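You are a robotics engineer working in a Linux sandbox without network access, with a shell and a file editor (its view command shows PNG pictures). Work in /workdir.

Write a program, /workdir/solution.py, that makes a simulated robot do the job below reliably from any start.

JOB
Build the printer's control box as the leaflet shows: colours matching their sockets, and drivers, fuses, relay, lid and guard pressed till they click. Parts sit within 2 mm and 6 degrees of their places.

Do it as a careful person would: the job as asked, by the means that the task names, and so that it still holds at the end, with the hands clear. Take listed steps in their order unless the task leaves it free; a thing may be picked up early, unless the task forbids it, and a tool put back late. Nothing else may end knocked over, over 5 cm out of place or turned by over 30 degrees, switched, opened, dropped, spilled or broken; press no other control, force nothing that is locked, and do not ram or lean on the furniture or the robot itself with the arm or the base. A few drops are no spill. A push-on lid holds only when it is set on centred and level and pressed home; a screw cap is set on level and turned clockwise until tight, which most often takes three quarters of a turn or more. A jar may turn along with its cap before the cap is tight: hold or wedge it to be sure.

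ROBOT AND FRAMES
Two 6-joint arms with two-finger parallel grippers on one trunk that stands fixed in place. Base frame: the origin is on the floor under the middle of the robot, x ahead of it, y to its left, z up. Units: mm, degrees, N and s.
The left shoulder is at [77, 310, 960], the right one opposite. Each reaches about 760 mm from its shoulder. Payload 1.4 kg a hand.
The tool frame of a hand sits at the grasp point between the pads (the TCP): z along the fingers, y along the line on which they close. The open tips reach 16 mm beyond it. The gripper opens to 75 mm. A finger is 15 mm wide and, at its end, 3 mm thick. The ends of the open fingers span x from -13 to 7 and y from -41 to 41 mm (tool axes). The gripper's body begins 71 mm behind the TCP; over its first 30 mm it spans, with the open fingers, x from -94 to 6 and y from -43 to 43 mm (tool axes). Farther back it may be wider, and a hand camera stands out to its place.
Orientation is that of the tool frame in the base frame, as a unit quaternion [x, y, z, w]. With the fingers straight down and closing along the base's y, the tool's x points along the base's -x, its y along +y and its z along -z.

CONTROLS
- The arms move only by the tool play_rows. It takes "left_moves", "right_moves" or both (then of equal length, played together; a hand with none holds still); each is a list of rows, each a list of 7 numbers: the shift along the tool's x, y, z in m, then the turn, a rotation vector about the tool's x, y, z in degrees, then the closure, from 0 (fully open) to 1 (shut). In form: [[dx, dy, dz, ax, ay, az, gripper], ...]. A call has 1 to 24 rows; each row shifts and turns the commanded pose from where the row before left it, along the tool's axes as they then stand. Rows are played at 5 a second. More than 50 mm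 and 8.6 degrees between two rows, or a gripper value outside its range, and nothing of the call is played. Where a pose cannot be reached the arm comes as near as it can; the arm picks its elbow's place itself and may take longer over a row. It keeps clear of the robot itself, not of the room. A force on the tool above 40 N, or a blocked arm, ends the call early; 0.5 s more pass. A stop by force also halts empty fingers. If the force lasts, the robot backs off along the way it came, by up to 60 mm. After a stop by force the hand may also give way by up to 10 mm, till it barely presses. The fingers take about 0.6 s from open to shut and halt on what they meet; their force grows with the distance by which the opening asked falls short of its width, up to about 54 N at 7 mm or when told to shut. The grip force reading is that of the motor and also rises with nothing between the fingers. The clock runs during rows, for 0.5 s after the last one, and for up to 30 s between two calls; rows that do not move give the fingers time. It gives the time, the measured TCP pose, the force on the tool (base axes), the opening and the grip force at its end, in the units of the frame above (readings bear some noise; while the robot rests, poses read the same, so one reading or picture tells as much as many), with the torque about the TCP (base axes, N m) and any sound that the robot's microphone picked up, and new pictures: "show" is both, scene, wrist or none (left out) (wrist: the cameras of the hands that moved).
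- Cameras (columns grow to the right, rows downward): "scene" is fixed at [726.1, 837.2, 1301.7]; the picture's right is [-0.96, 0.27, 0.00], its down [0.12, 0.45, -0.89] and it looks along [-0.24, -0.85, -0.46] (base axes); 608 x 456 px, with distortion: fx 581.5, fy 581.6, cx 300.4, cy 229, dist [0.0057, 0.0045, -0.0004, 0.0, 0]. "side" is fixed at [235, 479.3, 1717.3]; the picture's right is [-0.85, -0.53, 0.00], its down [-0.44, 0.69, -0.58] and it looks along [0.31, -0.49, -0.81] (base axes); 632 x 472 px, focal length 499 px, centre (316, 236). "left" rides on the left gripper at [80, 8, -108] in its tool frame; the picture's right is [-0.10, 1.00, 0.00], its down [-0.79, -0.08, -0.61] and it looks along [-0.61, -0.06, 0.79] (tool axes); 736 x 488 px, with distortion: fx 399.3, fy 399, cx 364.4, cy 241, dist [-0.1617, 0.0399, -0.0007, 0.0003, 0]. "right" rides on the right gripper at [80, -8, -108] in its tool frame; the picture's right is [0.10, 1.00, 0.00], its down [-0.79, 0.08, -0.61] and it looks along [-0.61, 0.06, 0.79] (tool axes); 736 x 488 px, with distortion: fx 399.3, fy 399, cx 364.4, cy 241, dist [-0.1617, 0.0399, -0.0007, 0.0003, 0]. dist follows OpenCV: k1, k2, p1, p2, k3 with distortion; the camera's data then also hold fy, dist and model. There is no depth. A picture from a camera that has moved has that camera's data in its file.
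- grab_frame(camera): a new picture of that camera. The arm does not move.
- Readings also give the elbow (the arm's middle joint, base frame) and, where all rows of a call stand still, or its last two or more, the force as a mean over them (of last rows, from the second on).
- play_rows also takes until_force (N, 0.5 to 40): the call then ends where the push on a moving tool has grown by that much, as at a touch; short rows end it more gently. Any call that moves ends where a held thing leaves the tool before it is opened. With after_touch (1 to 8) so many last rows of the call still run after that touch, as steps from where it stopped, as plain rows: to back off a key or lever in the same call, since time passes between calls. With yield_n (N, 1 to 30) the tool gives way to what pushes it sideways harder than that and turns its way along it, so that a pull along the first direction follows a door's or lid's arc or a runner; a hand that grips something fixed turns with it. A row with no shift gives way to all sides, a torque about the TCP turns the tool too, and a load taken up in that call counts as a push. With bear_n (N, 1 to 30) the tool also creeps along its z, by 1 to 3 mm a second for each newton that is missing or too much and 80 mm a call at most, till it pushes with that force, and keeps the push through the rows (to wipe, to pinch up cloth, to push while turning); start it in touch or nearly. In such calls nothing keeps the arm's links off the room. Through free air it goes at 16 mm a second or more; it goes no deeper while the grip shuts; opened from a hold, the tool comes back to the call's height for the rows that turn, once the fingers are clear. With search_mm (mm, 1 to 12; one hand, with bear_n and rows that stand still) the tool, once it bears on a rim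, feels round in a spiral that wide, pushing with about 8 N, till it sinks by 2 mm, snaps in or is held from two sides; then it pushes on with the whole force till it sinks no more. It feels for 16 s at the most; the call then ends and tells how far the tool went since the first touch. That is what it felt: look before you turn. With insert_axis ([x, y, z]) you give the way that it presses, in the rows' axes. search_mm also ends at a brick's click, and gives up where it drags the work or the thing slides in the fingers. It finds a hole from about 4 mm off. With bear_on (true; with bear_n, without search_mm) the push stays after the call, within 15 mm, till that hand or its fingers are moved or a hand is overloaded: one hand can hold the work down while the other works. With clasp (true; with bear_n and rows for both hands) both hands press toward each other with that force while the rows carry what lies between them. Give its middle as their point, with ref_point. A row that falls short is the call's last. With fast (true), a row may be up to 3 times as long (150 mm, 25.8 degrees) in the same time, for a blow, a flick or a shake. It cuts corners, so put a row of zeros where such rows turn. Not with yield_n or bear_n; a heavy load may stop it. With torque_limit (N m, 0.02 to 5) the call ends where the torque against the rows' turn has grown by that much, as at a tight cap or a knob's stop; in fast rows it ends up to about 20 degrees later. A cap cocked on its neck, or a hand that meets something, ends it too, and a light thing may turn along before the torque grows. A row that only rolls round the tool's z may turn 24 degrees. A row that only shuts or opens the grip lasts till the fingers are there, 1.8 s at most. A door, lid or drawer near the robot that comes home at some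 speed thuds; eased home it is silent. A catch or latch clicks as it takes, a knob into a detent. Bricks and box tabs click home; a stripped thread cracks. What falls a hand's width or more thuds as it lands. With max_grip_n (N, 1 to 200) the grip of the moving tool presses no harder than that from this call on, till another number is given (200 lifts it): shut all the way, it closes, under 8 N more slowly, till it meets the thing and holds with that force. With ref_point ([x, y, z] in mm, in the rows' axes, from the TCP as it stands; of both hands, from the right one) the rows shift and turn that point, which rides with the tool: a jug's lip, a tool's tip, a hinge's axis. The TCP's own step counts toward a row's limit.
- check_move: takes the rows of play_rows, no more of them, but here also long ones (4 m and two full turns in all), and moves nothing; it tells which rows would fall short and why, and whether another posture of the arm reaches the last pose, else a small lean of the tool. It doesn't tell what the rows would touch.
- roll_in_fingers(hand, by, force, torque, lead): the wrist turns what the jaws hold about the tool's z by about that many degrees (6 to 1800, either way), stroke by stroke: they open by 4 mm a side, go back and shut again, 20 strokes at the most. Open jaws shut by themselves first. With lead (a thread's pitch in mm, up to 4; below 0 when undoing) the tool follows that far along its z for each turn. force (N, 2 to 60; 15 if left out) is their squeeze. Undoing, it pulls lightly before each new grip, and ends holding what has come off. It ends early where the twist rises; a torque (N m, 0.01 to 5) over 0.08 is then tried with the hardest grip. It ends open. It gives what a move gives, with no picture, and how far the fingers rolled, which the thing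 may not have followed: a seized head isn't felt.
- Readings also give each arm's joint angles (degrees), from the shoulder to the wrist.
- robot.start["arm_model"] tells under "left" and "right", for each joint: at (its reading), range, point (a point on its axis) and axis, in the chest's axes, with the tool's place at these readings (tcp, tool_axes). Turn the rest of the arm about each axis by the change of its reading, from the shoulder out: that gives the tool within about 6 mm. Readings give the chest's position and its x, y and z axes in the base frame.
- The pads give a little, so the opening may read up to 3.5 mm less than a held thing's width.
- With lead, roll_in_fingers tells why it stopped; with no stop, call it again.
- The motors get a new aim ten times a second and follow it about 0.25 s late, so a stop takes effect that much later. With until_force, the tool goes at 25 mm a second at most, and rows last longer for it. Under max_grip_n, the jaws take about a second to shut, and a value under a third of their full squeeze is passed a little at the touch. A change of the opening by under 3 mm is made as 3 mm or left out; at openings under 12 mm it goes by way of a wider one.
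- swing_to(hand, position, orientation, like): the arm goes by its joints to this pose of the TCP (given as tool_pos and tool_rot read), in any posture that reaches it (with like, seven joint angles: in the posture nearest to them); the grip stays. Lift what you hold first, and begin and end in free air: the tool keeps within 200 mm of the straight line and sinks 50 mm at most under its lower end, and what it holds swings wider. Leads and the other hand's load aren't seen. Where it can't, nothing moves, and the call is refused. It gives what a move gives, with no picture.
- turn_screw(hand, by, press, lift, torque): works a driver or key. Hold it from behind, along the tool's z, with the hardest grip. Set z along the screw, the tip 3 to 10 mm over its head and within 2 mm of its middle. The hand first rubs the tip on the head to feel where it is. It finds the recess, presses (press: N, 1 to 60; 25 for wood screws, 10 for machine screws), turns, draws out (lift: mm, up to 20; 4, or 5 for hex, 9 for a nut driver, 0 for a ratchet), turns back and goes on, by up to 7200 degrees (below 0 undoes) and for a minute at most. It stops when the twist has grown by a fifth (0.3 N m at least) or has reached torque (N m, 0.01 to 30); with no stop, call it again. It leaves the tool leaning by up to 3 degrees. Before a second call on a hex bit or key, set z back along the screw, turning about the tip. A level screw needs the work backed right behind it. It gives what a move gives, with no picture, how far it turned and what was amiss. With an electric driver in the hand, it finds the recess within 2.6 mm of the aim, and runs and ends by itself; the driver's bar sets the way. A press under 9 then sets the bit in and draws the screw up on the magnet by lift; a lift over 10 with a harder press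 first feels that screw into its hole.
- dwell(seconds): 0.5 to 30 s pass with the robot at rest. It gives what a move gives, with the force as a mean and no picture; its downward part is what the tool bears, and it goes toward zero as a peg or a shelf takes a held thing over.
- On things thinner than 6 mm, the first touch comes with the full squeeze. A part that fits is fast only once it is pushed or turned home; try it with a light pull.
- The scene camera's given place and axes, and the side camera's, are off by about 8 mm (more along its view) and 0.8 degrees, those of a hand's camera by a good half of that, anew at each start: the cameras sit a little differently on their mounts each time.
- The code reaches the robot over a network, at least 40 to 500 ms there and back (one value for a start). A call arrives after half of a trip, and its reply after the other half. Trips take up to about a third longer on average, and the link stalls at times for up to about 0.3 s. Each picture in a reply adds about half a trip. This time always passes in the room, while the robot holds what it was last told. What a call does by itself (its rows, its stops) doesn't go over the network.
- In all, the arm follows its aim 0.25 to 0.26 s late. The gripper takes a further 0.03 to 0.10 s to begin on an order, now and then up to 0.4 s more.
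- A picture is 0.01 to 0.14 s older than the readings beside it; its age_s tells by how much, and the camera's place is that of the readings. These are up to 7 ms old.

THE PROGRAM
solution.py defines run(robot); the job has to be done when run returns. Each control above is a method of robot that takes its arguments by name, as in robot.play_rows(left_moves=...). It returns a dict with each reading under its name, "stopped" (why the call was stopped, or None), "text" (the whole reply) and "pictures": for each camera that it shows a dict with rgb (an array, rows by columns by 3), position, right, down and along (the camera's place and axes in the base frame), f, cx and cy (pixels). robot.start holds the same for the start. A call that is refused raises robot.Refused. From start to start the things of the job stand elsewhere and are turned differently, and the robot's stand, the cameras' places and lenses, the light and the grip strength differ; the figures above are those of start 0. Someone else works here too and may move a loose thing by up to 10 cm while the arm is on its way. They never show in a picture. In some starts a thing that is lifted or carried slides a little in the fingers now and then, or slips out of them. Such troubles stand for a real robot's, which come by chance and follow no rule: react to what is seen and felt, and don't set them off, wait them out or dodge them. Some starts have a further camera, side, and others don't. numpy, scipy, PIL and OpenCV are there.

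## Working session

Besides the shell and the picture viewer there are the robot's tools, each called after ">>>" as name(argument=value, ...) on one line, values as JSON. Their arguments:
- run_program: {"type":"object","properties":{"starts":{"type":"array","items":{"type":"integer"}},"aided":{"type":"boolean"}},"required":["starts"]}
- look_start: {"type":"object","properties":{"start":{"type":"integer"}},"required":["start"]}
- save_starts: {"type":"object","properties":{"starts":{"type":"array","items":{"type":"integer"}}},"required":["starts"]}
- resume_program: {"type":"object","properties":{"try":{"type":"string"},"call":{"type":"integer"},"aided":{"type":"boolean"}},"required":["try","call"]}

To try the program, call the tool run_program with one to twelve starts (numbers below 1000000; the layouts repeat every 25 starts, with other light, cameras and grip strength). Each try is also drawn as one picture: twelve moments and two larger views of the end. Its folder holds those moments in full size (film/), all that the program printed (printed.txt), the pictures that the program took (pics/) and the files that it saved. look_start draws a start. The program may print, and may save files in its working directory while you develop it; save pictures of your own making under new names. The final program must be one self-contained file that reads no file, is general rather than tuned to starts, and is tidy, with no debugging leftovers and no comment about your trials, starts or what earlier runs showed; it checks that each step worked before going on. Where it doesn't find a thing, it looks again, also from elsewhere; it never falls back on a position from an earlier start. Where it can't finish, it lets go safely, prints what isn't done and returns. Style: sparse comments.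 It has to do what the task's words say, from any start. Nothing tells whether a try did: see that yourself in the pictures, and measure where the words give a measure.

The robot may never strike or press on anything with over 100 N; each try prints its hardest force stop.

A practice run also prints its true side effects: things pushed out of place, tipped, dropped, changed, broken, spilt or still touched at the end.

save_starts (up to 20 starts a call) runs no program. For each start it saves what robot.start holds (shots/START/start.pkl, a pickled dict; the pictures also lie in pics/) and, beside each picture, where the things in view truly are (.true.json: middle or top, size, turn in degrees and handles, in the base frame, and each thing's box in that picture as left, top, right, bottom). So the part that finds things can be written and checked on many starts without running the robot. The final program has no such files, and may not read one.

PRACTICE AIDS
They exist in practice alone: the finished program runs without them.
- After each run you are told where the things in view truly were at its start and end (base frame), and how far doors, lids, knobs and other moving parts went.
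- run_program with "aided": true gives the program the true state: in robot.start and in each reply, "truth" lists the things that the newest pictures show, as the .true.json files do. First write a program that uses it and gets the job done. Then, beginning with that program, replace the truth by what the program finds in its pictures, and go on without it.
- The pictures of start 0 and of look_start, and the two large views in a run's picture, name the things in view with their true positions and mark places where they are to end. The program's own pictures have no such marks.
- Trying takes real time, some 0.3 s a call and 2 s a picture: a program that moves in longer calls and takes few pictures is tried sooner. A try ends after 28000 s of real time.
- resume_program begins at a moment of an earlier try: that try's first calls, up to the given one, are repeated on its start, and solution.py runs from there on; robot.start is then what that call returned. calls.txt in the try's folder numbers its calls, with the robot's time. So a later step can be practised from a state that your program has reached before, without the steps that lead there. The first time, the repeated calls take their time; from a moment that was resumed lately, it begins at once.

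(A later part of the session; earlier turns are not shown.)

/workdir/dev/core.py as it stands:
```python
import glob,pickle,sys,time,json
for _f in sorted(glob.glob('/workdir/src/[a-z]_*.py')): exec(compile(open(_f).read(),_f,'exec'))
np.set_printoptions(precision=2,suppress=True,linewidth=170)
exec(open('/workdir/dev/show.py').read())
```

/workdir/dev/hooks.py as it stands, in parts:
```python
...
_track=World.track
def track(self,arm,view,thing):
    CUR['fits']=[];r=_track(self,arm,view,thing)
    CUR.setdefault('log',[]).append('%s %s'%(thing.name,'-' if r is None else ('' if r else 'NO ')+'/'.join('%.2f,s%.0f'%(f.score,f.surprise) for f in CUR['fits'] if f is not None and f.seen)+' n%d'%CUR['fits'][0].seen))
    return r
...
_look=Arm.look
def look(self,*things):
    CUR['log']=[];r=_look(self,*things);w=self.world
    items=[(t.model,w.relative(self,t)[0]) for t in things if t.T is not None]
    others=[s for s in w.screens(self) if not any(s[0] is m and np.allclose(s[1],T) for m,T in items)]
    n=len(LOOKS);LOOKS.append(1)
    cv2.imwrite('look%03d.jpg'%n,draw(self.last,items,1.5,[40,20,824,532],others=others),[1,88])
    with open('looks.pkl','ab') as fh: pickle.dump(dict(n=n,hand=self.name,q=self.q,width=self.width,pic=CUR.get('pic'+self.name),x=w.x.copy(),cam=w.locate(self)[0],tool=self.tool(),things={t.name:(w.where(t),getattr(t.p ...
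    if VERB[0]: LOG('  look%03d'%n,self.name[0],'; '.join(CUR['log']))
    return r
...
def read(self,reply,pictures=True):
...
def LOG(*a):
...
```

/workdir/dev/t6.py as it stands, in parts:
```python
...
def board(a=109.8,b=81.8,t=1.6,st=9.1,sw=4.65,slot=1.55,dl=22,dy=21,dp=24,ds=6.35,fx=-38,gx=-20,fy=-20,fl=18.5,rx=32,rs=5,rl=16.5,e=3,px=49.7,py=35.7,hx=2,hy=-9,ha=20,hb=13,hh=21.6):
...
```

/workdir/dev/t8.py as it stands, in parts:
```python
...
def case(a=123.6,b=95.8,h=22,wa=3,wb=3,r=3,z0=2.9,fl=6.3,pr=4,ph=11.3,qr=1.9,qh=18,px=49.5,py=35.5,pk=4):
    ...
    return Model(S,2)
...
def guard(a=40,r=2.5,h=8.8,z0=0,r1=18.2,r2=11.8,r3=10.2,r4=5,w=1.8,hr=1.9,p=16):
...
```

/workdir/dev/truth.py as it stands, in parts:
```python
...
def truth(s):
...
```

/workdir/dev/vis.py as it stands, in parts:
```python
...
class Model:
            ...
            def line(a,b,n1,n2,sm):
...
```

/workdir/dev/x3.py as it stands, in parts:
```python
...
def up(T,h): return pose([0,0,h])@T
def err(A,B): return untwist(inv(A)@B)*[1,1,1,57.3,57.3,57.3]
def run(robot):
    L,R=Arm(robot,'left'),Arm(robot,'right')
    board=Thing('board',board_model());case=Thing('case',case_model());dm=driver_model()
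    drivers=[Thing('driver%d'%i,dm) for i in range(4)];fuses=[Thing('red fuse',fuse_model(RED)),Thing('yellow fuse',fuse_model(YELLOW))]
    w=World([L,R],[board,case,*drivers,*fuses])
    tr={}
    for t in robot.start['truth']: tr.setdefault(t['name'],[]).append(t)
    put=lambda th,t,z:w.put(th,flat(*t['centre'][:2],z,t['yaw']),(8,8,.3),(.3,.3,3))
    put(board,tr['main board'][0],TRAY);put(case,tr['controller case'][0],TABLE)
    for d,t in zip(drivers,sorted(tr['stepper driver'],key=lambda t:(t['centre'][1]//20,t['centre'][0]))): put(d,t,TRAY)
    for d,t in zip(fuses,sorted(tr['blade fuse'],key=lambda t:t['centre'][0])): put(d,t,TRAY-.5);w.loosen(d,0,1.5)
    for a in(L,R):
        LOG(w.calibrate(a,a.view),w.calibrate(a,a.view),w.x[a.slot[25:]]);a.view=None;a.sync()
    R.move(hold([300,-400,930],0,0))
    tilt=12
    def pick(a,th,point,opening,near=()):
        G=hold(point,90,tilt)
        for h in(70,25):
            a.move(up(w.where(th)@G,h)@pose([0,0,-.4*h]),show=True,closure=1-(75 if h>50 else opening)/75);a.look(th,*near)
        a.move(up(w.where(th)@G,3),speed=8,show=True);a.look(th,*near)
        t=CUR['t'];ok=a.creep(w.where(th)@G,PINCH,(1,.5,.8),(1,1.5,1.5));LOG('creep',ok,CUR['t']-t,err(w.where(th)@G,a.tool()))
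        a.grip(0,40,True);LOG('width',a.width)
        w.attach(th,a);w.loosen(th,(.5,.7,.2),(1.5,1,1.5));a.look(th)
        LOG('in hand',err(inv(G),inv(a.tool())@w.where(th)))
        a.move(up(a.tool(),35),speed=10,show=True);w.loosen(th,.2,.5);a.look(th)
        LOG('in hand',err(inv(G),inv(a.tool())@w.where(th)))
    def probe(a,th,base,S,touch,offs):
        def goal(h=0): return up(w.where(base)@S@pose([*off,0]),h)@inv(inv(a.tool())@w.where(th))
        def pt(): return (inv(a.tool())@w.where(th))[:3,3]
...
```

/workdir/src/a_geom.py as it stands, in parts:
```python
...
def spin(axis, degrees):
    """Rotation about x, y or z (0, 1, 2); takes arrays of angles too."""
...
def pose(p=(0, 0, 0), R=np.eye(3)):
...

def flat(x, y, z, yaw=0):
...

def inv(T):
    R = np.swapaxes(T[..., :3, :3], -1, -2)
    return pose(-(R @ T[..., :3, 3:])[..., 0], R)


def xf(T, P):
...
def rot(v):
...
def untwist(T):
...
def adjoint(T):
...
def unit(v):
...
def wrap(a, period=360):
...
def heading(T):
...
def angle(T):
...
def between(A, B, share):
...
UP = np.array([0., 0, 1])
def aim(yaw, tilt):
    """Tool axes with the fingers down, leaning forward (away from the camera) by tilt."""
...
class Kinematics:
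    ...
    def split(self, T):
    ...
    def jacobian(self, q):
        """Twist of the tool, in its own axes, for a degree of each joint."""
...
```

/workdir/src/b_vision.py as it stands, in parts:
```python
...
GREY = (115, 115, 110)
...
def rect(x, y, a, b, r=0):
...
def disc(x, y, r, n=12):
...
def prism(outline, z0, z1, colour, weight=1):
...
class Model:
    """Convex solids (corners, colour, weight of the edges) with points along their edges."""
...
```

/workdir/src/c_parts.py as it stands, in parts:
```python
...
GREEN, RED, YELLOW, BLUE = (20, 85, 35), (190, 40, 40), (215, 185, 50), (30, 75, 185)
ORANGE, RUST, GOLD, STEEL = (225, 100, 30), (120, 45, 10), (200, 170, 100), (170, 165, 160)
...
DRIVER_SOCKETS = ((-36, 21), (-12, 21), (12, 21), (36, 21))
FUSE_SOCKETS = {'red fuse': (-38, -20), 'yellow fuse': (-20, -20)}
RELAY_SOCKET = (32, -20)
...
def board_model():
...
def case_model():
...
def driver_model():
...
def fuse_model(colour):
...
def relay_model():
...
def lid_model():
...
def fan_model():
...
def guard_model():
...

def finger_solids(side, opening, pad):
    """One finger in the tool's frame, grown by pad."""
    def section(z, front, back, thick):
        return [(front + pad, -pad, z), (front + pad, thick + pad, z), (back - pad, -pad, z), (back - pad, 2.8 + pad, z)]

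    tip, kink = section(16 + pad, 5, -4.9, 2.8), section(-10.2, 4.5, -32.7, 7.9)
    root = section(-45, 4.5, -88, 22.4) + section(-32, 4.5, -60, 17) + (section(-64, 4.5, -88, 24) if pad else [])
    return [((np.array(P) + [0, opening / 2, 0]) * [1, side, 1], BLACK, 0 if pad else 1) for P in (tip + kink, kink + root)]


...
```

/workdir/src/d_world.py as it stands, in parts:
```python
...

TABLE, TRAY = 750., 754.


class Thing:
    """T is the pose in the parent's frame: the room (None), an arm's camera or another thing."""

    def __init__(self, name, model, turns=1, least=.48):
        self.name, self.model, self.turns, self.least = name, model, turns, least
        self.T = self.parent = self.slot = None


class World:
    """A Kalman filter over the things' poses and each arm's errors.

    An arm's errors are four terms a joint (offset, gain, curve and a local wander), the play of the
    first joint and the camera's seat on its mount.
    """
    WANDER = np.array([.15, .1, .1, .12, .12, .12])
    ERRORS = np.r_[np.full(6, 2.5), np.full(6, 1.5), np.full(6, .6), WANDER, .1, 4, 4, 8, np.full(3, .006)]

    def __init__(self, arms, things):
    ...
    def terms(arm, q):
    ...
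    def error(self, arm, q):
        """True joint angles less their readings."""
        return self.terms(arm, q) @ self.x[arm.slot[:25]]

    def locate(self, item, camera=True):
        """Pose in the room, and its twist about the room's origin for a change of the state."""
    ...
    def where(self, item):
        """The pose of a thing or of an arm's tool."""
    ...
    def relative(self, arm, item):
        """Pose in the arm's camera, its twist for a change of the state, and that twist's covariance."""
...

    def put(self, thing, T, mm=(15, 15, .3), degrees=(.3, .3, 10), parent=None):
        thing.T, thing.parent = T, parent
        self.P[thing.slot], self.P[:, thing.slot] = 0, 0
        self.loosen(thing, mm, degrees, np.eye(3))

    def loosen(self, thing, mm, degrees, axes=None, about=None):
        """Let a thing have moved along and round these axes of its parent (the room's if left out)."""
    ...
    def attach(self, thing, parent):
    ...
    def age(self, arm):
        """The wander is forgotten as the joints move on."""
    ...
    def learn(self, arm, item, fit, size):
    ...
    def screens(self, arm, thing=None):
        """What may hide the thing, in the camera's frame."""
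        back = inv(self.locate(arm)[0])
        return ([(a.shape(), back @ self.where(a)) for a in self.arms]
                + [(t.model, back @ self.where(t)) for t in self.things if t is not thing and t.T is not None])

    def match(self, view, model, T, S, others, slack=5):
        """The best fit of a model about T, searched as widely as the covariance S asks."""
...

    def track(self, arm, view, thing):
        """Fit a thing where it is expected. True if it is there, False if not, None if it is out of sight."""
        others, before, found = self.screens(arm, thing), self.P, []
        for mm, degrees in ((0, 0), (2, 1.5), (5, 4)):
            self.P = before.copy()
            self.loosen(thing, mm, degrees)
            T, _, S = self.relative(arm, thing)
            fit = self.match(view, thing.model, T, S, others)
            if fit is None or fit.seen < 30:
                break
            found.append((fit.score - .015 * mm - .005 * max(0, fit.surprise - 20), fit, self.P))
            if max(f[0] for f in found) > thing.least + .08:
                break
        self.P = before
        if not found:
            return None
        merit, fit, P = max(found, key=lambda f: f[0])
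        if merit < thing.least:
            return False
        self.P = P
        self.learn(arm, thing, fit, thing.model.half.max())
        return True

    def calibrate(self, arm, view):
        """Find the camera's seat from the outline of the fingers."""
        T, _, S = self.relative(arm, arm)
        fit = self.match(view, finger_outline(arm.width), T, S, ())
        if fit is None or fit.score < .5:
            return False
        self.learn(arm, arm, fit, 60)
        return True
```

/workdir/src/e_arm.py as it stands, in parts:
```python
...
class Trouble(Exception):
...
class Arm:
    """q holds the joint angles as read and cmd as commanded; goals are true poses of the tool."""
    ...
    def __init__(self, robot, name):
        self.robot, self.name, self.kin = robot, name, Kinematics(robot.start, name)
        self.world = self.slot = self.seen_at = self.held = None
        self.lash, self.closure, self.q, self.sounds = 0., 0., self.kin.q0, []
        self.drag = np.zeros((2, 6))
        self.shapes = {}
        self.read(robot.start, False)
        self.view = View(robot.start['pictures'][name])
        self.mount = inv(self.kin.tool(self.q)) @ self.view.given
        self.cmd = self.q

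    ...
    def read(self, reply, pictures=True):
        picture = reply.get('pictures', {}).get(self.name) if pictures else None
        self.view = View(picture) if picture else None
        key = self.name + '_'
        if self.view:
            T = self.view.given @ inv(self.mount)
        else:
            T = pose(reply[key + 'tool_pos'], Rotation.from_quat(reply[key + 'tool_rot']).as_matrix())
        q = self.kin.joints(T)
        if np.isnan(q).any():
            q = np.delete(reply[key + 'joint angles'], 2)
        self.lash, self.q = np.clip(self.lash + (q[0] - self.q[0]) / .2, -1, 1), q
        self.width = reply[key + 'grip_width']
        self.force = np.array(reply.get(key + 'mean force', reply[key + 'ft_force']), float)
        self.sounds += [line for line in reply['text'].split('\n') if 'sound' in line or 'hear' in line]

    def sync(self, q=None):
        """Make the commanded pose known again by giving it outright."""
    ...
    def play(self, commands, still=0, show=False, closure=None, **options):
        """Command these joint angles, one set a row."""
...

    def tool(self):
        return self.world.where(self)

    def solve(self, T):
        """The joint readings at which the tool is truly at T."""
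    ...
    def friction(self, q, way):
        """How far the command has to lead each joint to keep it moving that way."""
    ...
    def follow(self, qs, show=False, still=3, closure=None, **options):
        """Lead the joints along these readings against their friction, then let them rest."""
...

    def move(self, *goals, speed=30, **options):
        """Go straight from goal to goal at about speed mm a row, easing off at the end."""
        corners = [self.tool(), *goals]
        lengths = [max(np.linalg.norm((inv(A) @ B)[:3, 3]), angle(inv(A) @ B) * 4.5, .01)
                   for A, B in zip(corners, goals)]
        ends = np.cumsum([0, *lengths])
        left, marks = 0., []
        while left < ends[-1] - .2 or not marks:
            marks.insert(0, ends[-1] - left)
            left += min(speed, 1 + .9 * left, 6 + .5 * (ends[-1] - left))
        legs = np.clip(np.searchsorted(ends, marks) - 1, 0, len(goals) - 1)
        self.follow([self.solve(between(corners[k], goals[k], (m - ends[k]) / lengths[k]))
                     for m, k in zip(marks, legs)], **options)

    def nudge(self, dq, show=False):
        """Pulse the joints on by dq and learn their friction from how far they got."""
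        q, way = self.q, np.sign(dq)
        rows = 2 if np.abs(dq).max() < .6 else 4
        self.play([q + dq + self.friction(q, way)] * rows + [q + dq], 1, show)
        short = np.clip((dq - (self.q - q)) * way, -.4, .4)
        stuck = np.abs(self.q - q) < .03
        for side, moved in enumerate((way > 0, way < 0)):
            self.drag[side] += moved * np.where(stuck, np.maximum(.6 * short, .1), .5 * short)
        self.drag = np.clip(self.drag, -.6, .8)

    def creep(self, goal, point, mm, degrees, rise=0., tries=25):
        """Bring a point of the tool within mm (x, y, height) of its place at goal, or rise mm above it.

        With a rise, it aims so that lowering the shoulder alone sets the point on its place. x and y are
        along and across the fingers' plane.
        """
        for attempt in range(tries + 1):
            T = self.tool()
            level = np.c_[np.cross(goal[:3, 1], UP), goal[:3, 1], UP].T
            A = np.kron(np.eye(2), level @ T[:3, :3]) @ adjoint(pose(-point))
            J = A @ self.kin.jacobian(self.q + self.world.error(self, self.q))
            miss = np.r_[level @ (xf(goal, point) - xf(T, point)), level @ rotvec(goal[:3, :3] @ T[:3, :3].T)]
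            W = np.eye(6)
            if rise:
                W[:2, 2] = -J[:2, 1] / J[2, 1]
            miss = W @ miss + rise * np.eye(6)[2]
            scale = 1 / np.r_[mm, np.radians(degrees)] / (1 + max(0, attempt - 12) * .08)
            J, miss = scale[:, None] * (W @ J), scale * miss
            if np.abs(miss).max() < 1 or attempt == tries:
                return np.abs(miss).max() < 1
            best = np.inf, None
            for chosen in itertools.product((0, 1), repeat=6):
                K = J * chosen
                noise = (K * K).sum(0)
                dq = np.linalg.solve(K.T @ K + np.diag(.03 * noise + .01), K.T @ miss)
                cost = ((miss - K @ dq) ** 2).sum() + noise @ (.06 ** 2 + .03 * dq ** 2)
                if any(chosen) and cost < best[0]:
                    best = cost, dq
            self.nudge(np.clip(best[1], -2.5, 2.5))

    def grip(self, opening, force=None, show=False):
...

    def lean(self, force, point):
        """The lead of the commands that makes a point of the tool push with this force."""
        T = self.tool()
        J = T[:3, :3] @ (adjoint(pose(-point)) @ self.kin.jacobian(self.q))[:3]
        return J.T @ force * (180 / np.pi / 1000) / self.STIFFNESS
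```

```bash
cd /workdir && python - <<'E'
s=open('src/c_parts.py').read()
s=s.replace('''def finger_solids(''','''def tray_model():
    rims = [rect(0, s * 97.5, 330, 5) for s in (1, -1)] + [rect(s * 162.5, 0, 5, 190) for s in (1, -1)]
    return Model([prism(rect(0, 0, 330, 200), 0, 4, GREY, 0)] + [prism(rim, 4, 10, GREY, 0) for rim in rims])


def finger_solids(''')
s+='''

def hand_points():
    """Points on the lower side of a hand, and the way that each goes as it opens."""
    edge = np.array([(4.5, 24, -45), (4.5, 8, -10), (5, 2.8, 16), (-5, 2.8, 16), (-32.7, 2.8, -10.2), (-60, 6, -27),
                     (-88, 24, -33)])
    edge = np.vstack([np.linspace(a, b, n) for a, b, n in zip(edge, edge[1:], (6, 8, 4, 12, 7, 5))])
    finger = np.vstack([edge, edge * [1, 0, 1]])
    body = np.mgrid[-94:8:7j, -55:55:7j, -57:-57:1j].reshape(3, -1).T
    camera = np.mgrid[55:97:4j, -32:32:5j, -95:-95:1j].reshape(3, -1).T
    sides = np.repeat([.5, -.5, 0], [len(finger), len(finger), len(body) + len(camera)])
    return np.vstack([finger, finger * [1, -1, 1], body, camera]), np.outer(sides, [0, 1, 0])
'''
open('src/c_parts.py','w').write(s)

s=open('src/d_world.py').read()
a=s.index('    def track(');b=s.index('    def calibrate(')
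s=s[:a]+'''    def unsettle(self, thing, much):
        """Allow for a slide in the fingers or a push; with much over 1, for a tilt as well."""
        if thing.parent in self.arms:
            tool = inv(self.locate(thing.parent)[0]) @ self.where(thing.parent)
            self.loosen(thing, np.array([2, .3, 2]) * much, np.array([.8, 3, .8]) * much, tool[:3, :3], xf(tool, PINCH))
        else:
            level = much if much > 1 else 0
            self.loosen(thing, (2 * much, 2 * much, level), (level, level, 2 * much))

    def track(self, arm, view, thing, widen=True):
        """Fit a thing where it is expected. True if it is there, False if not, None if it is out of sight."""
        others, before, found = self.screens(arm, thing), self.P, []
        for much in (0, 1, 3) if widen else (0,):
            self.P = before.copy()
            self.unsettle(thing, much)
            T, _, S = self.relative(arm, thing)
            fit = self.match(view, thing.model, T, S, others)
            if fit is None or fit.seen < 30:
                break
            found.append((fit.score - .025 * much - .005 * max(0, fit.surprise - 20), fit, self.P))
            if max(f[0] for f in found) > thing.least + .07:
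                break
        self.P = before
        if not found:
            return None
        merit, fit, P = max(found, key=lambda f: f[0])
        if merit < thing.least + (0 if widen else .1):
            return False
        self.P = P
        self.learn(arm, thing, fit, thing.model.half.max())
        return True

'''+s[b:]
s=s.replace('''TABLE, TRAY = 750., 754.
''','''TABLE, TRAY = 750., 754.
PINCH = np.array([-1., 0, 12])  # the spot between the pads that holds a part
''')
a=s.index('class Thing');b=s.index('class World')
s=s[:a]+'''class Thing:
    """T is the pose in the parent's frame: the room (None), an arm's camera or another thing.

    It looks the same after 1 / turns of a turn. Grips are (point, yaw of the hand, width, extra cost).
    """

    def __init__(self, name, model, colour=None, turns=1, grips=(), least=.48):
        self.name, self.model, self.colour, self.turns, self.grips, self.least = name, model, colour, turns, grips, least
        self.T = self.parent = self.slot = self.base = self.seat = self.depth = self.clicks = None

    def goes_on(self, base, seat, depth, clicks=True):
        """Its place on another thing, and how far above that it first touches."""
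        self.base, self.seat, self.depth, self.clicks = base, seat, depth, clicks
        return self


'''+s[b:]
s=s.replace('''    def put(self''','''    def root(self, thing):
        """What carries the thing: the lowest thing of its stack, or an arm."""
        while thing not in self.arms and thing.parent is not None:
            thing = thing.parent
        return thing

    def put(self''')
s=s.replace("for t in self.things if t is not thing and t.T is not None])","for t in self.things\n                   if t is not thing and t.T is not None and len(t.model.P)])")
s+='''

class Terrain:
    """A height map of the known things; beyond the trays low clutter is assumed."""
    CORNER, SHAPE = np.array([0, -900]), (1800, 900)

    def __init__(self, world, trays, without=()):
        self.height = np.full(self.SHAPE, TABLE + 30, np.float32)
        things = [(t, world.where(t)) for t in world.things if t.T is not None]
        clear = np.vstack([xf(T, t.model.corners * 1.1) for t, T in things if t in trays] + [np.empty((0, 3))])
        if len(clear):
            self.paint(np.vstack([clear, clear * [0, 1, 1]]), TABLE)
        for t, T in things:
            middle = xf(T, t.model.centre)[:2]
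            self.paint(disc(*middle, np.linalg.norm(t.model.half[:2]) * (t not in trays) + 45), TABLE)
        solids = [xf(T, s[0]) for t, T in things if t not in without and world.root(t) not in world.arms
                  for s in t.model.solids]
        for P in sorted(solids, key=lambda P: P[:, 2].max()):
            self.paint(P, P[:, 2].max())
        self.height = cv2.dilate(self.height, np.ones((3, 3), np.uint8))

    def paint(self, P, z):
        cv2.fillConvexPoly(self.height, cv2.convexHull(np.int32(np.rint(P[:, :2] - self.CORNER))), float(z))

    def under(self, P):
        i = np.clip(np.rint(np.nan_to_num(P[..., :2]) - self.CORNER), 0, np.array(self.SHAPE[::-1]) - 1).astype(int)
        return self.height[i[..., 1], i[..., 0]]

    def room(self, T, points):
        """The least height of these points over the map, for each pose."""
        P = xf(T, points)
        return (P[..., 2] - self.under(P)).min(-1)
'''
open('src/d_world.py','w').write(s)

s=open('src/a_geom.py').read()
s=s.replace('''def inv(T):''','''def raised(T, height):
    return pose((0, 0, height)) @ T


def inv(T):''')
open('src/a_geom.py','w').write(s)

s=open('src/e_arm.py').read()
s=s.replace("self.world = self.slot = self.seen_at = self.held = None","self.world = self.slot = self.seen_at = self.last = None")
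s=s.replace("self.lash, self.closure, self.q, self.sounds = 0., 0., self.kin.q0, []","self.lash, self.closure, self.q, self.clicked = 0., 0., self.kin.q0, False")
s=s.replace("        self.sounds += [line for line in reply['text'].split('\\n') if 'sound' in line or 'hear' in line]\n","        self.clicked |= any(line.startswith('heard') and ('snap' in line or 'click' in line)\n                            for line in reply['text'].split('\\n'))\n")
a=s.index('    def look(');b=s.index('    def tool(')
s=s[:a]+'''    def look(self, *things, also=()):
        """Track these things in a fresh picture; those in also only serve as landmarks."""
        if self.view is None:
            self.play([], 1, show=True)
        self.last, self.view = self.view, None
        self.world.age(self)
        for thing in also:
            self.world.track(self, self.last, thing, False)
        return [self.world.track(self, self.last, thing) for thing in things]

'''+s[b:]
a=s.index('    def move(');b=s.index('    def nudge(')
s=s[:a]+'''    def line(self, A, B):
        return self.solve(between(A, B, np.linspace(0, 1, 16)))

    def glide(self, qs, speed=28, **options):
        """Pass through these readings at about speed mm a row, easing in and out."""
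        qs = np.vstack([self.q, qs])
        if np.isnan(qs).any():
            raise Trouble('a pose is out of reach')
        T = self.kin.tool(qs)
        steps = untwist(inv(T[:-1]) @ T[1:]).reshape(-1, 2, 3)
        ends = np.cumsum([0, *(np.linalg.norm(steps, axis=2) * [1, 260]).max(1) + 1e-6])
        left, marks = 0., []
        while left < ends[-1] - .2 or not marks:
            marks.insert(0, ends[-1] - left)
            left += min(speed, 1 + .9 * left, 6 + .5 * (ends[-1] - left))
        self.follow(np.array([np.interp(marks, ends, q) for q in qs.T]).T, **options)

    def move(self, goal, **options):
        self.glide(self.line(self.tool(), goal), **options)

    def rise(self, height, **options):
        self.move(raised(self.tool(), height), speed=8, **options)

'''+s[b:]
s=s.replace("        return self.terms(arm, q) @","        return self.terms(arm, q) @")
s=s.replace("rise=0., tries=25):","rise=0., tries=14):").replace("max(0, attempt - 12) * .08","max(0, attempt - 6) * .12")
s=s.replace("        for attempt in range(tries + 1):\n            T = self.tool()","        self.drag *= .6\n        for attempt in range(tries + 1):\n            T = self.tool()")
a=s.index('    def lean(')
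s=s[:a]+'''    def sink(self, mm):
        """Lower the hand by the shoulder alone."""
        dq = np.eye(6)[1] * mm / -(self.tool()[2, :3] @ self.kin.jacobian(self.q)[:3, 1])
        self.play([self.q + self.friction(self.q, np.sign(dq)) + dq * share for share in (.3, .6, 1, 1)], 2)

    def press(self, force, point):
        """Lead the joints so that a point of the tool pushes straight down with this force."""
        J = self.tool()[:3, :3] @ (adjoint(pose(-point)) @ self.kin.jacobian(self.q))[:3]
        way = np.sign(np.linalg.lstsq(self.kin.jacobian(self.q), np.r_[-self.tool()[2, :3], 0, 0, 0], rcond=None)[0])
        lead = -J[2] * force * (180 / np.pi / 1000) / self.STIFFNESS
        goal = self.q + lead + .7 * self.friction(self.q, way * [0, 1, 1, 1, 0, 0])
        self.play([(self.cmd + goal) / 2, goal], 3)

    def relax(self, **options):
        self.play([(self.cmd + self.q) / 2, self.q], 2, **options)
'''
open('src/e_arm.py','w').write(s)
E
cat > src/g_job.py <<'E'
# ---------------------------------------------------------------- the job

HAND, SPREADS = hand_points()
SQUARE = (0, 90, 180, 270)


def hold(point, yaw, tilt):
    R = aim(yaw, tilt)
    return pose(np.asarray(point, float) - R @ PINCH, R)


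def tilt_of(T):
    return np.degrees(np.arctan2(-T[..., 2, 0], -T[..., 2, 2]))


def outline(model):
    """Points all round a model's lower side."""
    ring = model.corners[ConvexHull(model.corners[:, :2]).vertices]
    P = np.vstack([np.linspace(a, b, 2 + int(np.linalg.norm(b - a) / 8)) for a, b in zip(ring, np.roll(ring, 1, 0))])
    return np.vstack([P * [1, 1, 0], P * [.5, .5, 0], model.corners])


class Plan:
    """An arm, its tool's pose in the part's frame, the width that it grips and where the part goes."""

    def __init__(self, arm, grasp, width, place):
        self.arm, self.grasp, self.width, self.place = arm, grasp, width, place
        self.opening = min(75, width + 17)


class Job:
    def __init__(self, robot):
        self.robot = robot
        self.left, self.right = self.arms = [Arm(robot, 'left'), Arm(robot, 'right')]
        walls = [((x, s * 46.5, 16), yaw, 3, abs(x) / 5) for x in (-32, -16, 0, 16, 32) for s in (1, -1) for yaw in (0, 180)]
        walls += [((s * 60.4, y, 16), yaw, 3, 3 + abs(y) / 5) for y in (-17, 0, 20) for s in (1, -1) for yaw in (90, 270)]
        self.case = Thing('case', case_model(), BLUE, 1, walls, .52)
        self.board = Thing('board', board_model(), GREEN, 1, [((2, -9, 17), yaw, 20 if yaw % 180 else 13, 0 if yaw % 180 else 8)
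                                                             for yaw in SQUARE], .45)
        self.board.goes_on(self.case, flat(0, -.1, 11.85), 6.5, False)
        model, grips = driver_model(), [((0, 0, 17), yaw, 12 if yaw % 180 else 13, 0 if yaw % 180 else 25) for yaw in SQUARE]
        self.drivers = [Thing('driver %d' % (k + 1), model, BLUE, 1, grips, .52).goes_on(self.board, flat(x, y, 3.1), 7.2)
                        for k, (x, y) in enumerate(DRIVER_SOCKETS)]
        grips = [((0, 0, 15.5), yaw, 6.3 if yaw % 180 else 19, 0 if yaw % 180 else 25) for yaw in SQUARE]
        self.fuses = [Thing(name, fuse_model(colour), colour, 2, grips, .52).goes_on(self.board, flat(x, y, 2.5), 7.7)
                      for (name, (x, y)), colour in zip(FUSE_SOCKETS.items(), (RED, YELLOW))]
        grips = [(spin(2, yaw) @ [x, 0, 17.5], yaw, 15.2 if yaw % 180 else 19, abs(x) * 2 + (0 if yaw % 180 else 6))
                 for yaw in SQUARE for x in (0, 3, -3)]
        self.relay = Thing('relay', relay_model(), BLUE, 2, grips).goes_on(self.board, flat(*RELAY_SOCKET, 3.1), 7.2)
        self.lid = Thing('lid', lid_model(), ORANGE, 2, [((0, 0, 36), yaw, 52, 0) for yaw in SQUARE])
        self.lid.goes_on(self.case, flat(0, 0, 17), 5)
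        self.fan = Thing('fan', fan_model(), None, 4, [((0, 0, z), yaw, 40, 4 * z) for yaw in SQUARE for z in (7.3, 8.8)], .45)
        self.fan.goes_on(self.lid, flat(0, 0, 38.9), 16.5, False)
        self.guard = Thing('guard', guard_model(), None, 4, [((0, 0, z), yaw, 40, 4 * z) for yaw in SQUARE for z in (7, 8.5)], .55)
        self.guard.goes_on(self.lid, flat(0, 0, 48.9), 6.5)
        self.trays = [Thing('tray', tray_model()) for _ in range(2)]
        self.todo = [self.board, *self.drivers, *self.fuses, self.relay, self.lid, self.fan, self.guard]
        self.world = World(self.arms, [self.case, *self.todo, *self.trays])
        self.finder = Finder(self.world, self.trays)
        self.parked = set()

    # -- getting about

    def terrain(self, without=()):
        return Terrain(self.world, self.trays, without)

    def load(self, arm):
        return next((t for t in self.world.things if t.parent is arm), None)

    def in_hand(self, part):
        return inv(part.parent.tool()) @ self.world.where(part)

    def park(self, arm):
        if arm not in self.parked:
            side = np.sign(arm.kin.base[1])
            self.cross(arm, hold((270, side * 400, 950), side * 20, 0))
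            self.parked.add(arm)

    def travel(self, arm, goal, **options):
        self.park(self.right if arm is self.left else self.left)
        self.parked.discard(arm)
        self.cross(arm, goal, **options)

    def cross(self, arm, goal, **options):
        """Go up, across at the lowest level that is clear, and down."""
        terrain, start, part = self.terrain(), arm.tool(), self.load(arm)
        points = np.vstack([HAND + SPREADS * arm.width, HAND + SPREADS * 75 * (1 - options.get('closure', arm.closure))]
                           + ([xf(self.in_hand(part), outline(part.model))] if part else []))
        for level in min(start[2, 3], goal[2, 3]) + np.arange(0, 200, 8):
            A, B = (raised(T, max(0, level - T[2, 3])) for T in (start, goal))
            qs = np.linspace(arm.solve(A), arm.solve(B), 50)
            if terrain.room(arm.kin.tool(qs + self.world.error(arm, qs)), points).min() > 15:
                break
        arm.glide(np.vstack([arm.line(start, A), qs, arm.line(B, goal)]), **options)

    def view_from(self, arm, point, height, turn=0):
        """A pose within reach from which the camera sees the point below the fingers, or None."""
        radial = np.degrees(np.arctan2(*(point - arm.kin.base)[1::-1]))
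        for tilt, back in ((5, 0), (15, 0), (22, 20), (30, 40), (35, 80)):
            goal = hold(point + UP * height - spin(2, radial + turn)[:, 0] * back, radial + turn, tilt)
            if arm.kin.slack(arm.solve(goal)) > 2:
                return goal
        return None

    # -- planning

    def strain(self, arm, T):
        """What it costs to work with the tool at these poses; infinite beyond the reach."""
        slack = arm.kin.slack(arm.solve(T))
        cost = np.abs(tilt_of(T) - 6) / 2 + np.maximum(14 - slack, 0) * 1.5
        return np.where((slack > 4) & (np.abs(T[..., 2, 1]) < .2) & (T[..., 2, 2] < -.5), cost, np.inf)

    def plan(self, part, places, costs=0, arms=None, start=None):
        """The cheapest way to take a part and bring it to one of these places, or None."""
        start = self.world.where(part) if start is None else start
        tilts = np.arange(-180, 180, 3)
        grasps = np.concatenate([hold(point, yaw, tilts) for point, yaw, _, _ in part.grips])
        widths, extra = np.repeat([g[2:] for g in part.grips], len(tilts), 0).T
        here, there, found = self.terrain(), self.terrain([part]), []
        for arm in arms or self.arms:
            cost = self.strain(arm, start @ grasps) + extra
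            i = np.flatnonzero(np.isfinite(cost))
            room = np.min([here.room(start @ grasps[i], HAND + SPREADS * np.minimum(widths[i] + gap, 75)[:, None, None])
                           for gap in (12, 17)], 0) if len(i) else np.zeros(0)
            cost[i] += 4 * np.maximum(2.5 - room, 0)
            i = i[room > .8]
            tools = places[None] @ grasps[i, None]
            level = (np.abs(tools[..., 2, 1]) < .05) & (tools[..., 2, 2] < -.5)
            g, p = np.nonzero(level)
            total = cost[i[g]] + np.broadcast_to(costs, len(places))[p] + self.strain(arm, tools[g, p])
            order = np.argsort(total)[:np.isfinite(total).sum()]
            for k in np.array_split(order, len(order) // 400 + 1):
                room = there.room(tools[g[k], p[k]], HAND + SPREADS * (widths[i[g[k]]] + 8)[:, None, None])
                k = k[room > 2]
                if len(k):
                    j = i[g[k[0]]]
                    found.append((total[k[0]], Plan(arm, grasps[j], widths[j], places[p[k[0]]])))
                    break
        return min(found, key=lambda f: f[0])[1] if found else None

    def seats(self, part):
        return self.world.where(part.base) @ part.seat @ flat(0, 0, 0, np.arange(part.turns) * 360 / part.turns)

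    def least_tilt(self, arm, places, point, yaws):
        """For each place of the case, the least tilt at which the arm reaches a point of it."""
        tilts = np.arange(0, 41, 2)
        tools = places[:, None, None] @ hold(point, np.array(yaws)[:, None], tilts)
        return np.where(arm.kin.slack(arm.solve(tools)) > 12, tilts, 60).min((1, 2))

    def awkwardness(self, places):
        """How badly the arms have to stretch or twist to fill the case at these places."""
        turn = np.abs(wrap(np.degrees(np.arctan2(places[:, 1, 0], places[:, 0, 0])) + 100))
        needs = [self.least_tilt(self.left, places, (x, 21, 32), [90]) for x in (-36, 36)]
        needs += [self.least_tilt(self.right, places, (*RELAY_SOCKET, 32), SQUARE) - 2,
                  self.least_tilt(self.right, places, (0, 0, 53), SQUARE) - 6]
        return np.max(needs, 0) + .2 * np.sum(needs, 0) + turn / 10 + np.maximum(turn - 40, 0)

    def case_places(self):
        """Places for the case on the bare table between the trays, as near the front as it goes."""
        terrain = self.terrain([self.case])
        middles = np.array([self.world.where(tray)[:3, 3] for tray in self.trays])
        rim = np.c_[np.vstack([np.linspace(a, b, 14) for a, b in zip(*np.stack([rect(0, 0, 140, 112, 6)] * 2)[:, ::1])]),
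                    np.zeros(14 * 12)]
        rim = outline(self.case.model) * [1.13, 1.16, 0]
        places = []
        for yaw in np.arange(0, 360, 7.5):
            depth = (np.abs(spin(2, yaw)[0, :2]) * self.case.model.half[:2]).sum()
            x, y = np.meshgrid(middles[:, 0].mean() - 105 + depth + np.arange(0, 130, 10),
                               np.arange(*np.sort(middles[:, 1]) + [200, -200], 6))
            T = pose(np.stack([x, y, 0 * x + TABLE], -1), spin(2, yaw))
            free = terrain.under(xf(T, rim)).max(-1) < TABLE + 1
            places += [row[ok][0] for row, ok in zip(T, free) if ok.any()]
        return np.reshape(places, (-1, 4, 4))

    def rests(self, part, arm):
        """Places to set a small part down, on its feet if possible, and their costs."""
        terrain = self.terrain([part])
        grid = np.mgrid[-130:131:20, -65:66:13, 4:5].reshape(3, -1).T
        spots = np.vstack([xf(self.world.where(tray), grid) for tray in self.trays])
        around = np.c_[np.vstack([disc(0, 0, r, 24) for r in (0, 10, 20, 29)]), np.zeros(96)]
        spots = spots[terrain.under(spots[:, None] + around).max(1) < TRAY + 1.5]
        stretch = np.abs(np.linalg.norm((spots - arm.kin.base)[:, :2], axis=1) - 340)
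        chosen = []
        for k in np.argsort(stretch):
            if len(chosen) < 7 and all(np.linalg.norm(spots[k] - spots[j]) > 35 for j in chosen):
                chosen.append(k)
        turns = [(spin(axis, lean), abs(lean) * 2.5) for axis in (0, 1) for lean in np.arange(-15, 16, 3)]
        turns += [(spin(axis, side + lean), 200 + abs(lean)) for axis in (0, 1) for side in (90, -90) for lean in (-21, 0, 21)]
        places, costs = [], []
        for k, (R, cost), yaw in itertools.product(chosen, turns, range(0, 360, 15)):
            R = spin(2, yaw) @ R
            P = (part.model.corners - part.model.centre) @ R.T
            places.append(pose(spots[k] - R @ part.model.centre - UP * P[:, 2].min(), R))
            feet_away = -R[:2, 2] @ unit((spots[k] - arm.kin.base)[:2])
            costs.append(cost + stretch[k] / 15 + (cost >= 200) * 100 * (1 - feet_away))
        return np.reshape(places, (-1, 4, 4)), np.array(costs)

    # -- handling

    def neighbours(self, arm, *but):
        eye = self.world.locate(arm)[0][:3, 3]
        return [t for t in (self.case, *self.todo) if t not in but and t.T is not None and t.parent is None
                and np.linalg.norm(self.world.where(t)[:3, 3] - eye) < 250]

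    def take(self, part, plan):
        arm, world = plan.arm, self.world
        planned = world.where(part)
        for height in (65, 24, 3):
            goal = raised(world.where(part) @ plan.grasp, height) @ pose((0, 0, -.4 * height * (height > 3)))
            if height == 65:
                self.travel(arm, goal, show=True, closure=0)
            else:
                arm.move(goal, speed=8 if height == 3 else 20, show=True, closure=1 - plan.opening / 75)
            if not arm.look(part, also=self.neighbours(arm, part))[0]:
                raise Missing(part, arm)
            moved = inv(planned) @ world.where(part)
            if height == 65 and (angle(moved) > 12 or np.linalg.norm(moved[:3, 3]) > 25):
                raise Trouble('the %s lies elsewhere' % part.name)
        arm.creep(world.where(part) @ plan.grasp, PINCH, (1, .7, .7), (1, 1.5, 1.5))
        arm.grip(0, 45)
        world.attach(part, arm)
        world.loosen(part, (.5, .5, .2), (1.2, 1.2, 1.5))
        if not -3.5 < arm.width - plan.width < 2.5:
            self.let_go(part, plan.opening)
            raise Missing(part, arm)
        arm.rise(22, show=True)
        self.check_hold(part, plan.width)

    def check_hold(self, part, width, *others):
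        """Look at a held part and at others; tells whether those are seen."""
        arm = part.parent
        self.world.unsettle(part, .06)
        seen = arm.look(part, *others)
        if not seen[0] or arm.width < width - 3.5:
            raise Slipped(part, arm, arm.width > max(width - 3.5, .8))
        return all(seen[1:])

    def let_go(self, part, opening, onto=None, height=40):
        arm = part.parent
        arm.grip(min(opening, 75), 45)
        self.world.attach(part, onto)
        arm.rise(height, show=True)
        return arm

    def set_down(self, part, plan):
        """Put a held part on the table or a tray, and see where it comes to rest."""
        arm, world = plan.arm, self.world
        self.travel(arm, raised(plan.place, 18) @ inv(self.in_hand(part)), show=True)
        self.check_hold(part, plan.width)
        arm.move(raised(plan.place, 3) @ inv(self.in_hand(part)), speed=8)
        point = self.in_hand(part) @ [*part.model.centre, 1]
        arm.creep(raised(plan.place, 3) @ inv(self.in_hand(part)), point[:3], (2.5, 2.5, 1.2), (1.5, 1.5, 3))
        arm.sink(4)
        arm.relax()
        self.let_go(part, plan.opening)
        self.finder.settle(part)
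        if not arm.look(part)[0]:
            raise Missing(part, arm)

    def gap(self, part, seat):
        """Where the part is, seen from its seat."""
        return inv(self.world.where(part.base) @ seat) @ self.world.where(part)

    def line_up(self, part, plan, seat, offset):
        """Bring a held part just over its seat."""
        arm, world = plan.arm, self.world

        def goal(height):
            return raised(world.where(part.base) @ seat @ pose((*offset, 0)), part.depth + height) @ inv(self.in_hand(part))

        def check():
            world.unsettle(world.root(part.base), .03)
            if not self.check_hold(part, plan.width, part.base):
                raise Missing(part.base, arm)

        if np.linalg.norm(self.gap(part, seat)[:3, 3]) > part.depth + 20:
            self.travel(arm, goal(30), show=True)
            check()
        arm.move(goal(8), speed=12, show=True)
        check()
        for _ in range(4):
            there = arm.creep(goal(0), self.in_hand(part)[:3, 3], (.35, .25, .8), (1, 1, .6 * min(1, 25 / part.model.half[0])), 2.5)
            before = self.gap(part, seat)
            check()
            if there and np.abs((before - self.gap(part, seat))[:2, 3]).max() < .35:
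                break

    def push_home(self, part, seat):
        """Lower and press a part that is lined up. False if it only rests on the rim."""
        arm, point = part.parent, self.in_hand(part)[:3, 3]
        arm.clicked = False
        arm.sink(self.gap(part, seat)[2, 3] - part.depth + 1)
        forces = (3, 6, 10, 14, 18, 22, 26, 28) if part.clicks else (1.5, 2.5, 3, 4, 4, 4, 5, 5)
        heights = []
        for force in forces:
            arm.press(force, point)
            heights.append(self.gap(part, seat)[2, 3] + GIVE * force)
            entered = heights[-1] < part.depth - 3 or heights[-1] < heights[0] - 1.2
            if arm.clicked if part.clicks else heights[-1] < 1 and force > 2:
                break
            if not entered and len(heights) == 4:
                break
        arm.relax()
        self.world.strain(arm, force / 2)
        self.world.unsettle(part, .3)
        self.world.unsettle(self.world.root(part.base), .3)
        return entered or arm.clicked

    def insert(self, part, plan):
        arm, world = plan.arm, self.world
        seats = inv(world.where(part.base)) @ self.seats(part)
        seat = min(seats, key=lambda S: angle(inv(world.where(part.base) @ S) @ plan.place))
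        for offset in ((0, 0), (0, 0), (0, 1), (0, -1), (.7, 0), (-.7, 0), (0, 2), (0, -2)):
            self.line_up(part, plan, seat, offset)
            if self.push_home(part, seat):
                break
            arm.rise(6)
        else:
            raise Trouble('the %s does not go in' % part.name)
        self.let_go(part, plan.width + 8, part.base)

    def fetch(self, part):
        """Take a part in a grip with which it can be seated; stand it up first where it lies."""
        for _ in range(4):
            plan = self.plan(part, self.seats(part))
            if plan:
                self.take(part, plan)
                return plan
            arm = self.right if self.world.where(part)[1, 3] < self.world.where(self.case)[1, 3] else self.left
            plan = self.plan(part, *self.rests(part, arm), [arm])
            if plan is None:
                break
            self.take(part, plan)
            self.set_down(part, plan)
        raise Trouble('there is no way to bring the %s to its place' % part.name)

    def place_case(self):
        for _ in range(4):
            places = self.case_places()
            costs = self.awkwardness(places)
            now = self.awkwardness(self.world.where(self.case)[None])[0]
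            if now < costs.min() + 8:
                return
            plan = self.plan(self.case, places[costs < now], 4 * costs[costs < now])
            if plan is None:
                raise Trouble('there is no way to move the case')
            self.take(self.case, plan)
            self.set_down(self.case, plan)
E
python - <<'E'
s=open('/workdir/src/g_job.py').read()
a=s.index("        rim = np.c_[np.vstack([np.linspace(a, b, 14)");b=s.index("        rim = outline(")
s=s[:a]+s[b:]
s=s.replace("SQUARE = (0, 90, 180, 270)\n",'''SQUARE = (0, 90, 180, 270)
GIVE = .12  # mm that an arm sinks by its readings, but not in truth, for a newton


class Missing(Trouble):
    def __init__(self, thing, arm):
        super().__init__('the %s is not where it was' % thing.name)
        self.thing, self.arm = thing, arm


class Slipped(Trouble):
    def __init__(self, thing, arm, held):
        super().__init__('the %s has slipped' % thing.name)
        self.thing, self.arm, self.held = thing, arm, held
''')
open('/workdir/src/g_job.py','w').write(s)
E
cat > src/f_find.py <<'E'
# ---------------------------------------------------------------- finding things

def resting_turns(model):
    """Rotations at which a small part lies still: on its feet, its head or one of its sides."""
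    return [np.eye(3), spin(0, 180)] + [spin(axis, side) for axis in (0, 1) for side in (90, -90)]


class Finder:
    def __init__(self, world, trays):
        self.world, self.trays = world, trays

    def floor(self, point):
        """The height of the table or tray under a point."""
        on = any((np.abs(xf(inv(self.world.where(t)), point)[:2]) < t.model.half[:2]).all()
                 for t in self.trays if t.T is not None)
        return TRAY if on else TABLE

    def lay(self, model, point, R):
        """The pose of a model that rests at this turn with its middle over the point."""
        low = ((model.corners - model.centre) @ R[2]).min()
        return pose(np.r_[point[:2], self.floor(point) - low] - R @ model.centre, R)

    def settle(self, thing):
        """Let a thing that has been set down tip onto its nearest face."""
        T = self.world.where(thing)
        normal = max((R[2] for R in resting_turns(thing.model)), key=lambda n: n @ T[2, :3])
        R = rot(np.cross(T[:3, :3] @ normal, UP)) @ T[:3, :3]
        R = rot(np.cross(R @ normal, UP)) @ R
        self.world.put(thing, self.lay(thing.model, xf(T, thing.model.centre), R), (3, 3, .3), (.3, .3, 3))
E
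python - <<'E'
s=open('/workdir/dev/hooks.py').read()
s=s.replace("def track(self,arm,view,thing):","def track(self,arm,view,thing,widen=True):").replace("_track(self,arm,view,thing)","_track(self,arm,view,thing,widen)")
s=s.replace("    CUR.setdefault('log',[]).append(","    if widen or r is False: CUR.setdefault('log',[]).append(")
s=s.replace("def look(self,*things):","def look(self,*things,also=()):").replace("_look(self,*things)","_look(self,*things,also=also)").replace("for t in things if t.T is not None]\n    others","for t in (*things,*also) if t.T is not None]\n    others")
s+='''
def err(A,B): return untwist(inv(A)@B)*[1,1,1,57.3,57.3,57.3]
def wrapm(cls,name,fn):
    old=getattr(cls,name)
    def new(self,*a,**k):
        t=CUR.get('t',0);c=time.process_time();r=old(self,*a,**k);CUR['dt']=CUR.get('t',0)-t;CUR['cpu']=time.process_time()-c;fn(self,r,*a,**k);return r
    setattr(cls,name,new)
_nudge=Arm.nudge
def nudge(self,dq,show=False):
    q=self.q;d=self.drag.copy();_nudge(self,dq,show);CUR['nn']=CUR.get('nn',0)+1
    with open('nudges.pkl','ab') as fh: pickle.dump((self.name,q,dq,self.q-q,d,self.force,CUR['nn']),fh)
Arm.nudge=nudge
def _cr(s,r,*a,**k): LOG('  creep',r,CUR.get('nn',0));CUR['nn']=0
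wrapm(Arm,'creep',_cr)
def _pl(s,r,part,places,*a,**k):
    if r is None: LOG('PLAN',part.name,None,len(places),'cpu %.1f'%CUR['cpu']);return
    A=s.world.where(part)@r.grasp;B=r.place@r.grasp;CUR['seat']=None
    LOG('PLAN',part.name,r.arm.name,'w',r.width,'tilt %.0f %.0f'%(tilt_of(A),tilt_of(B)),r.arm.solve(A).round(),r.arm.solve(B).round(),'to',r.place[:3,3].round(),'yaw %.0f up %.2f'%(heading(r.place),r.place[2,2]),'cpu %.1f'%CUR['cpu'])
wrapm(Job,'plan',_pl)
wrapm(Job,'take',lambda s,r,part,plan:LOG(' took',part.name,plan.arm.width,err(inv(plan.grasp),s.in_hand(part))))
wrapm(Job,'set_down',lambda s,r,part,plan:LOG(' set',part.name,err(plan.place,s.world.where(part))))
_gap=Job.gap
def gap(s,part,seat): CUR['gap']=(s,part,seat);return _gap(s,part,seat)
Job.gap=gap
def G(): return err(np.eye(4),_gap(*CUR['gap']))
wrapm(Job,'line_up',lambda s,r,part,plan,seat,off:LOG(' lined',part.name,off,G()))
wrapm(Arm,'sink',lambda s,r,mm:LOG('  sink',G()[:3] if 'gap' in CUR else '',s.force))
wrapm(Arm,'press',lambda s,r,f,p:LOG('  press',f,'%.2f'%(G()[2]+GIVE*f),G()[:2],s.force))
'''
open('/workdir/dev/hooks.py','w').write(s)
E
cat > dev/aid.py <<'E'
def aid(job,truth,sig=8):
    w=job.world;tr={}
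    for t in truth: tr.setdefault(t['name'],[]).append(t)
    def put(th,t,z=None): w.put(th,flat(*t['centre'][:2],z or t['foot_top_z'][0],t['yaw']),(sig,sig,.3),(.3,.3,3))
    for th,n in((job.board,'main board'),(job.case,'controller case'),(job.lid,'case lid'),(job.fan,'case fan'),(job.guard,'fan guard'),(job.trays[0],'board tray'),(job.trays[1],'lid tray')):
        if n in tr: put(th,tr[n][0])
    for d,t in zip(job.drivers,sorted(tr.get('stepper driver',[]),key=lambda t:(t['centre'][1]//20,t['centre'][0]))): put(d,t,TRAY)
    for d,t in zip(job.fuses,sorted(tr.get('blade fuse',[]),key=lambda t:t['centre'][0])): put(d,t,TRAY-.5);w.loosen(d,0,1.5)
    return tr
E
cat > dev/t10.py <<'E'
exec(open('/workdir/dev/core.py').read());exec(open('/workdir/dev/aid.py').read())
sys.path.insert(0,'/workdir/dev');from truth import truth
class Fake: pass
def desc(j,part,p):
    if p is None: return 'NONE'
    A=j.world.where(part)@p.grasp;B=p.place@p.grasp
    return '%s%d/%d'%(p.arm.name[0],tilt_of(A),tilt_of(B))
for s in (range(25) if len(sys.argv)<2 else map(int,sys.argv[1:])):
    r=Fake();r.start=pickle.load(open(f'/workdir/shots/{s}/start.pkl','rb'));j=Job(r);w=j.world;t0=time.time()
    D=truth(s);tr=aid(j,[t for v in D.values() for t in v])
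    if any(t.T is None for t in j.trays): continue
    out=[]
    for k in range(4):
        pl=j.case_places();c=j.awkwardness(pl);now=j.awkwardness(w.where(j.case)[None])[0]
        if now<c.min()+8: break
        p=j.plan(j.case,pl[c<now],4*c[c<now]);out.append(desc(j,j.case,p))
        if p is None: break
        j.case.T=p.place
    print(s,'case',out,j.case.T[:2,3].round(),'%.0f'%heading(j.case.T),'awk %.0f/%.0f'%(now,c.min()),end=' | ')
    for part in j.todo:
        if part is j.relay:
            t=tr['relay'][0];res=[]
            for yaw in(t['yaw'],t['yaw']+90,t['yaw']+180,t['yaw']+270):
                part.T=j.finder.lay(part.model,np.array(t['centre']),spin(2,yaw)@spin(1,90));o=[]
                for k in range(4):
                    p=j.plan(part,j.seats(part))
                    if p: o.append(desc(j,part,p));break
                    p=j.plan(part,*j.rests(part,j.right),[j.right]);o.append(desc(j,part,p))
                    if p is None: break
                    part.T=p.place;j.finder.settle(part)
                res.append(','.join(o))
            print('[',' '.join(res),']',end=' ')
        elif part.T is None: print('?',end=' ');continue
        else: p=j.plan(part,j.seats(part));print(desc(j,part,p).split('/')[0],end=' ')
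        part.T=j.seats(part)[0]
    print('%.0fs'%(time.time()-t0))
E
python dev/t10.py 0 6 1
```

```text
0 case ['r14/14'] [472. -28.] -90 awk 28/28 | l9 l9 l14 l18 l24 l6 l6 [ r5/5,r51/-35,r6/6 r9/9,r51/-35,r6/6 r48/-36,r6/6 r39/-36,r6/6 ] r6 r6 r6 2s
6 case ['l6/6'] [325. -41.] -98 awk -1/-1 | l6 l6 l6 l6 l6 l6 l21 [ r39/-36,r6/6 r39/-36,r6/6 r3/3,r-27/54,r6/6 r3/3,r-27/54,r6/6 ] r6 r6 r6 2s
1 case ['l6/6'] [420.  55.] -105 awk -0/-1 | l6 l6 l6 l6 l6 l6 l12 [ r51/-35,r6/6 NONE r-27/54,r6/6 r-12/-12,r39/-36,r6/6 ] r6 r6 r6 2s
```

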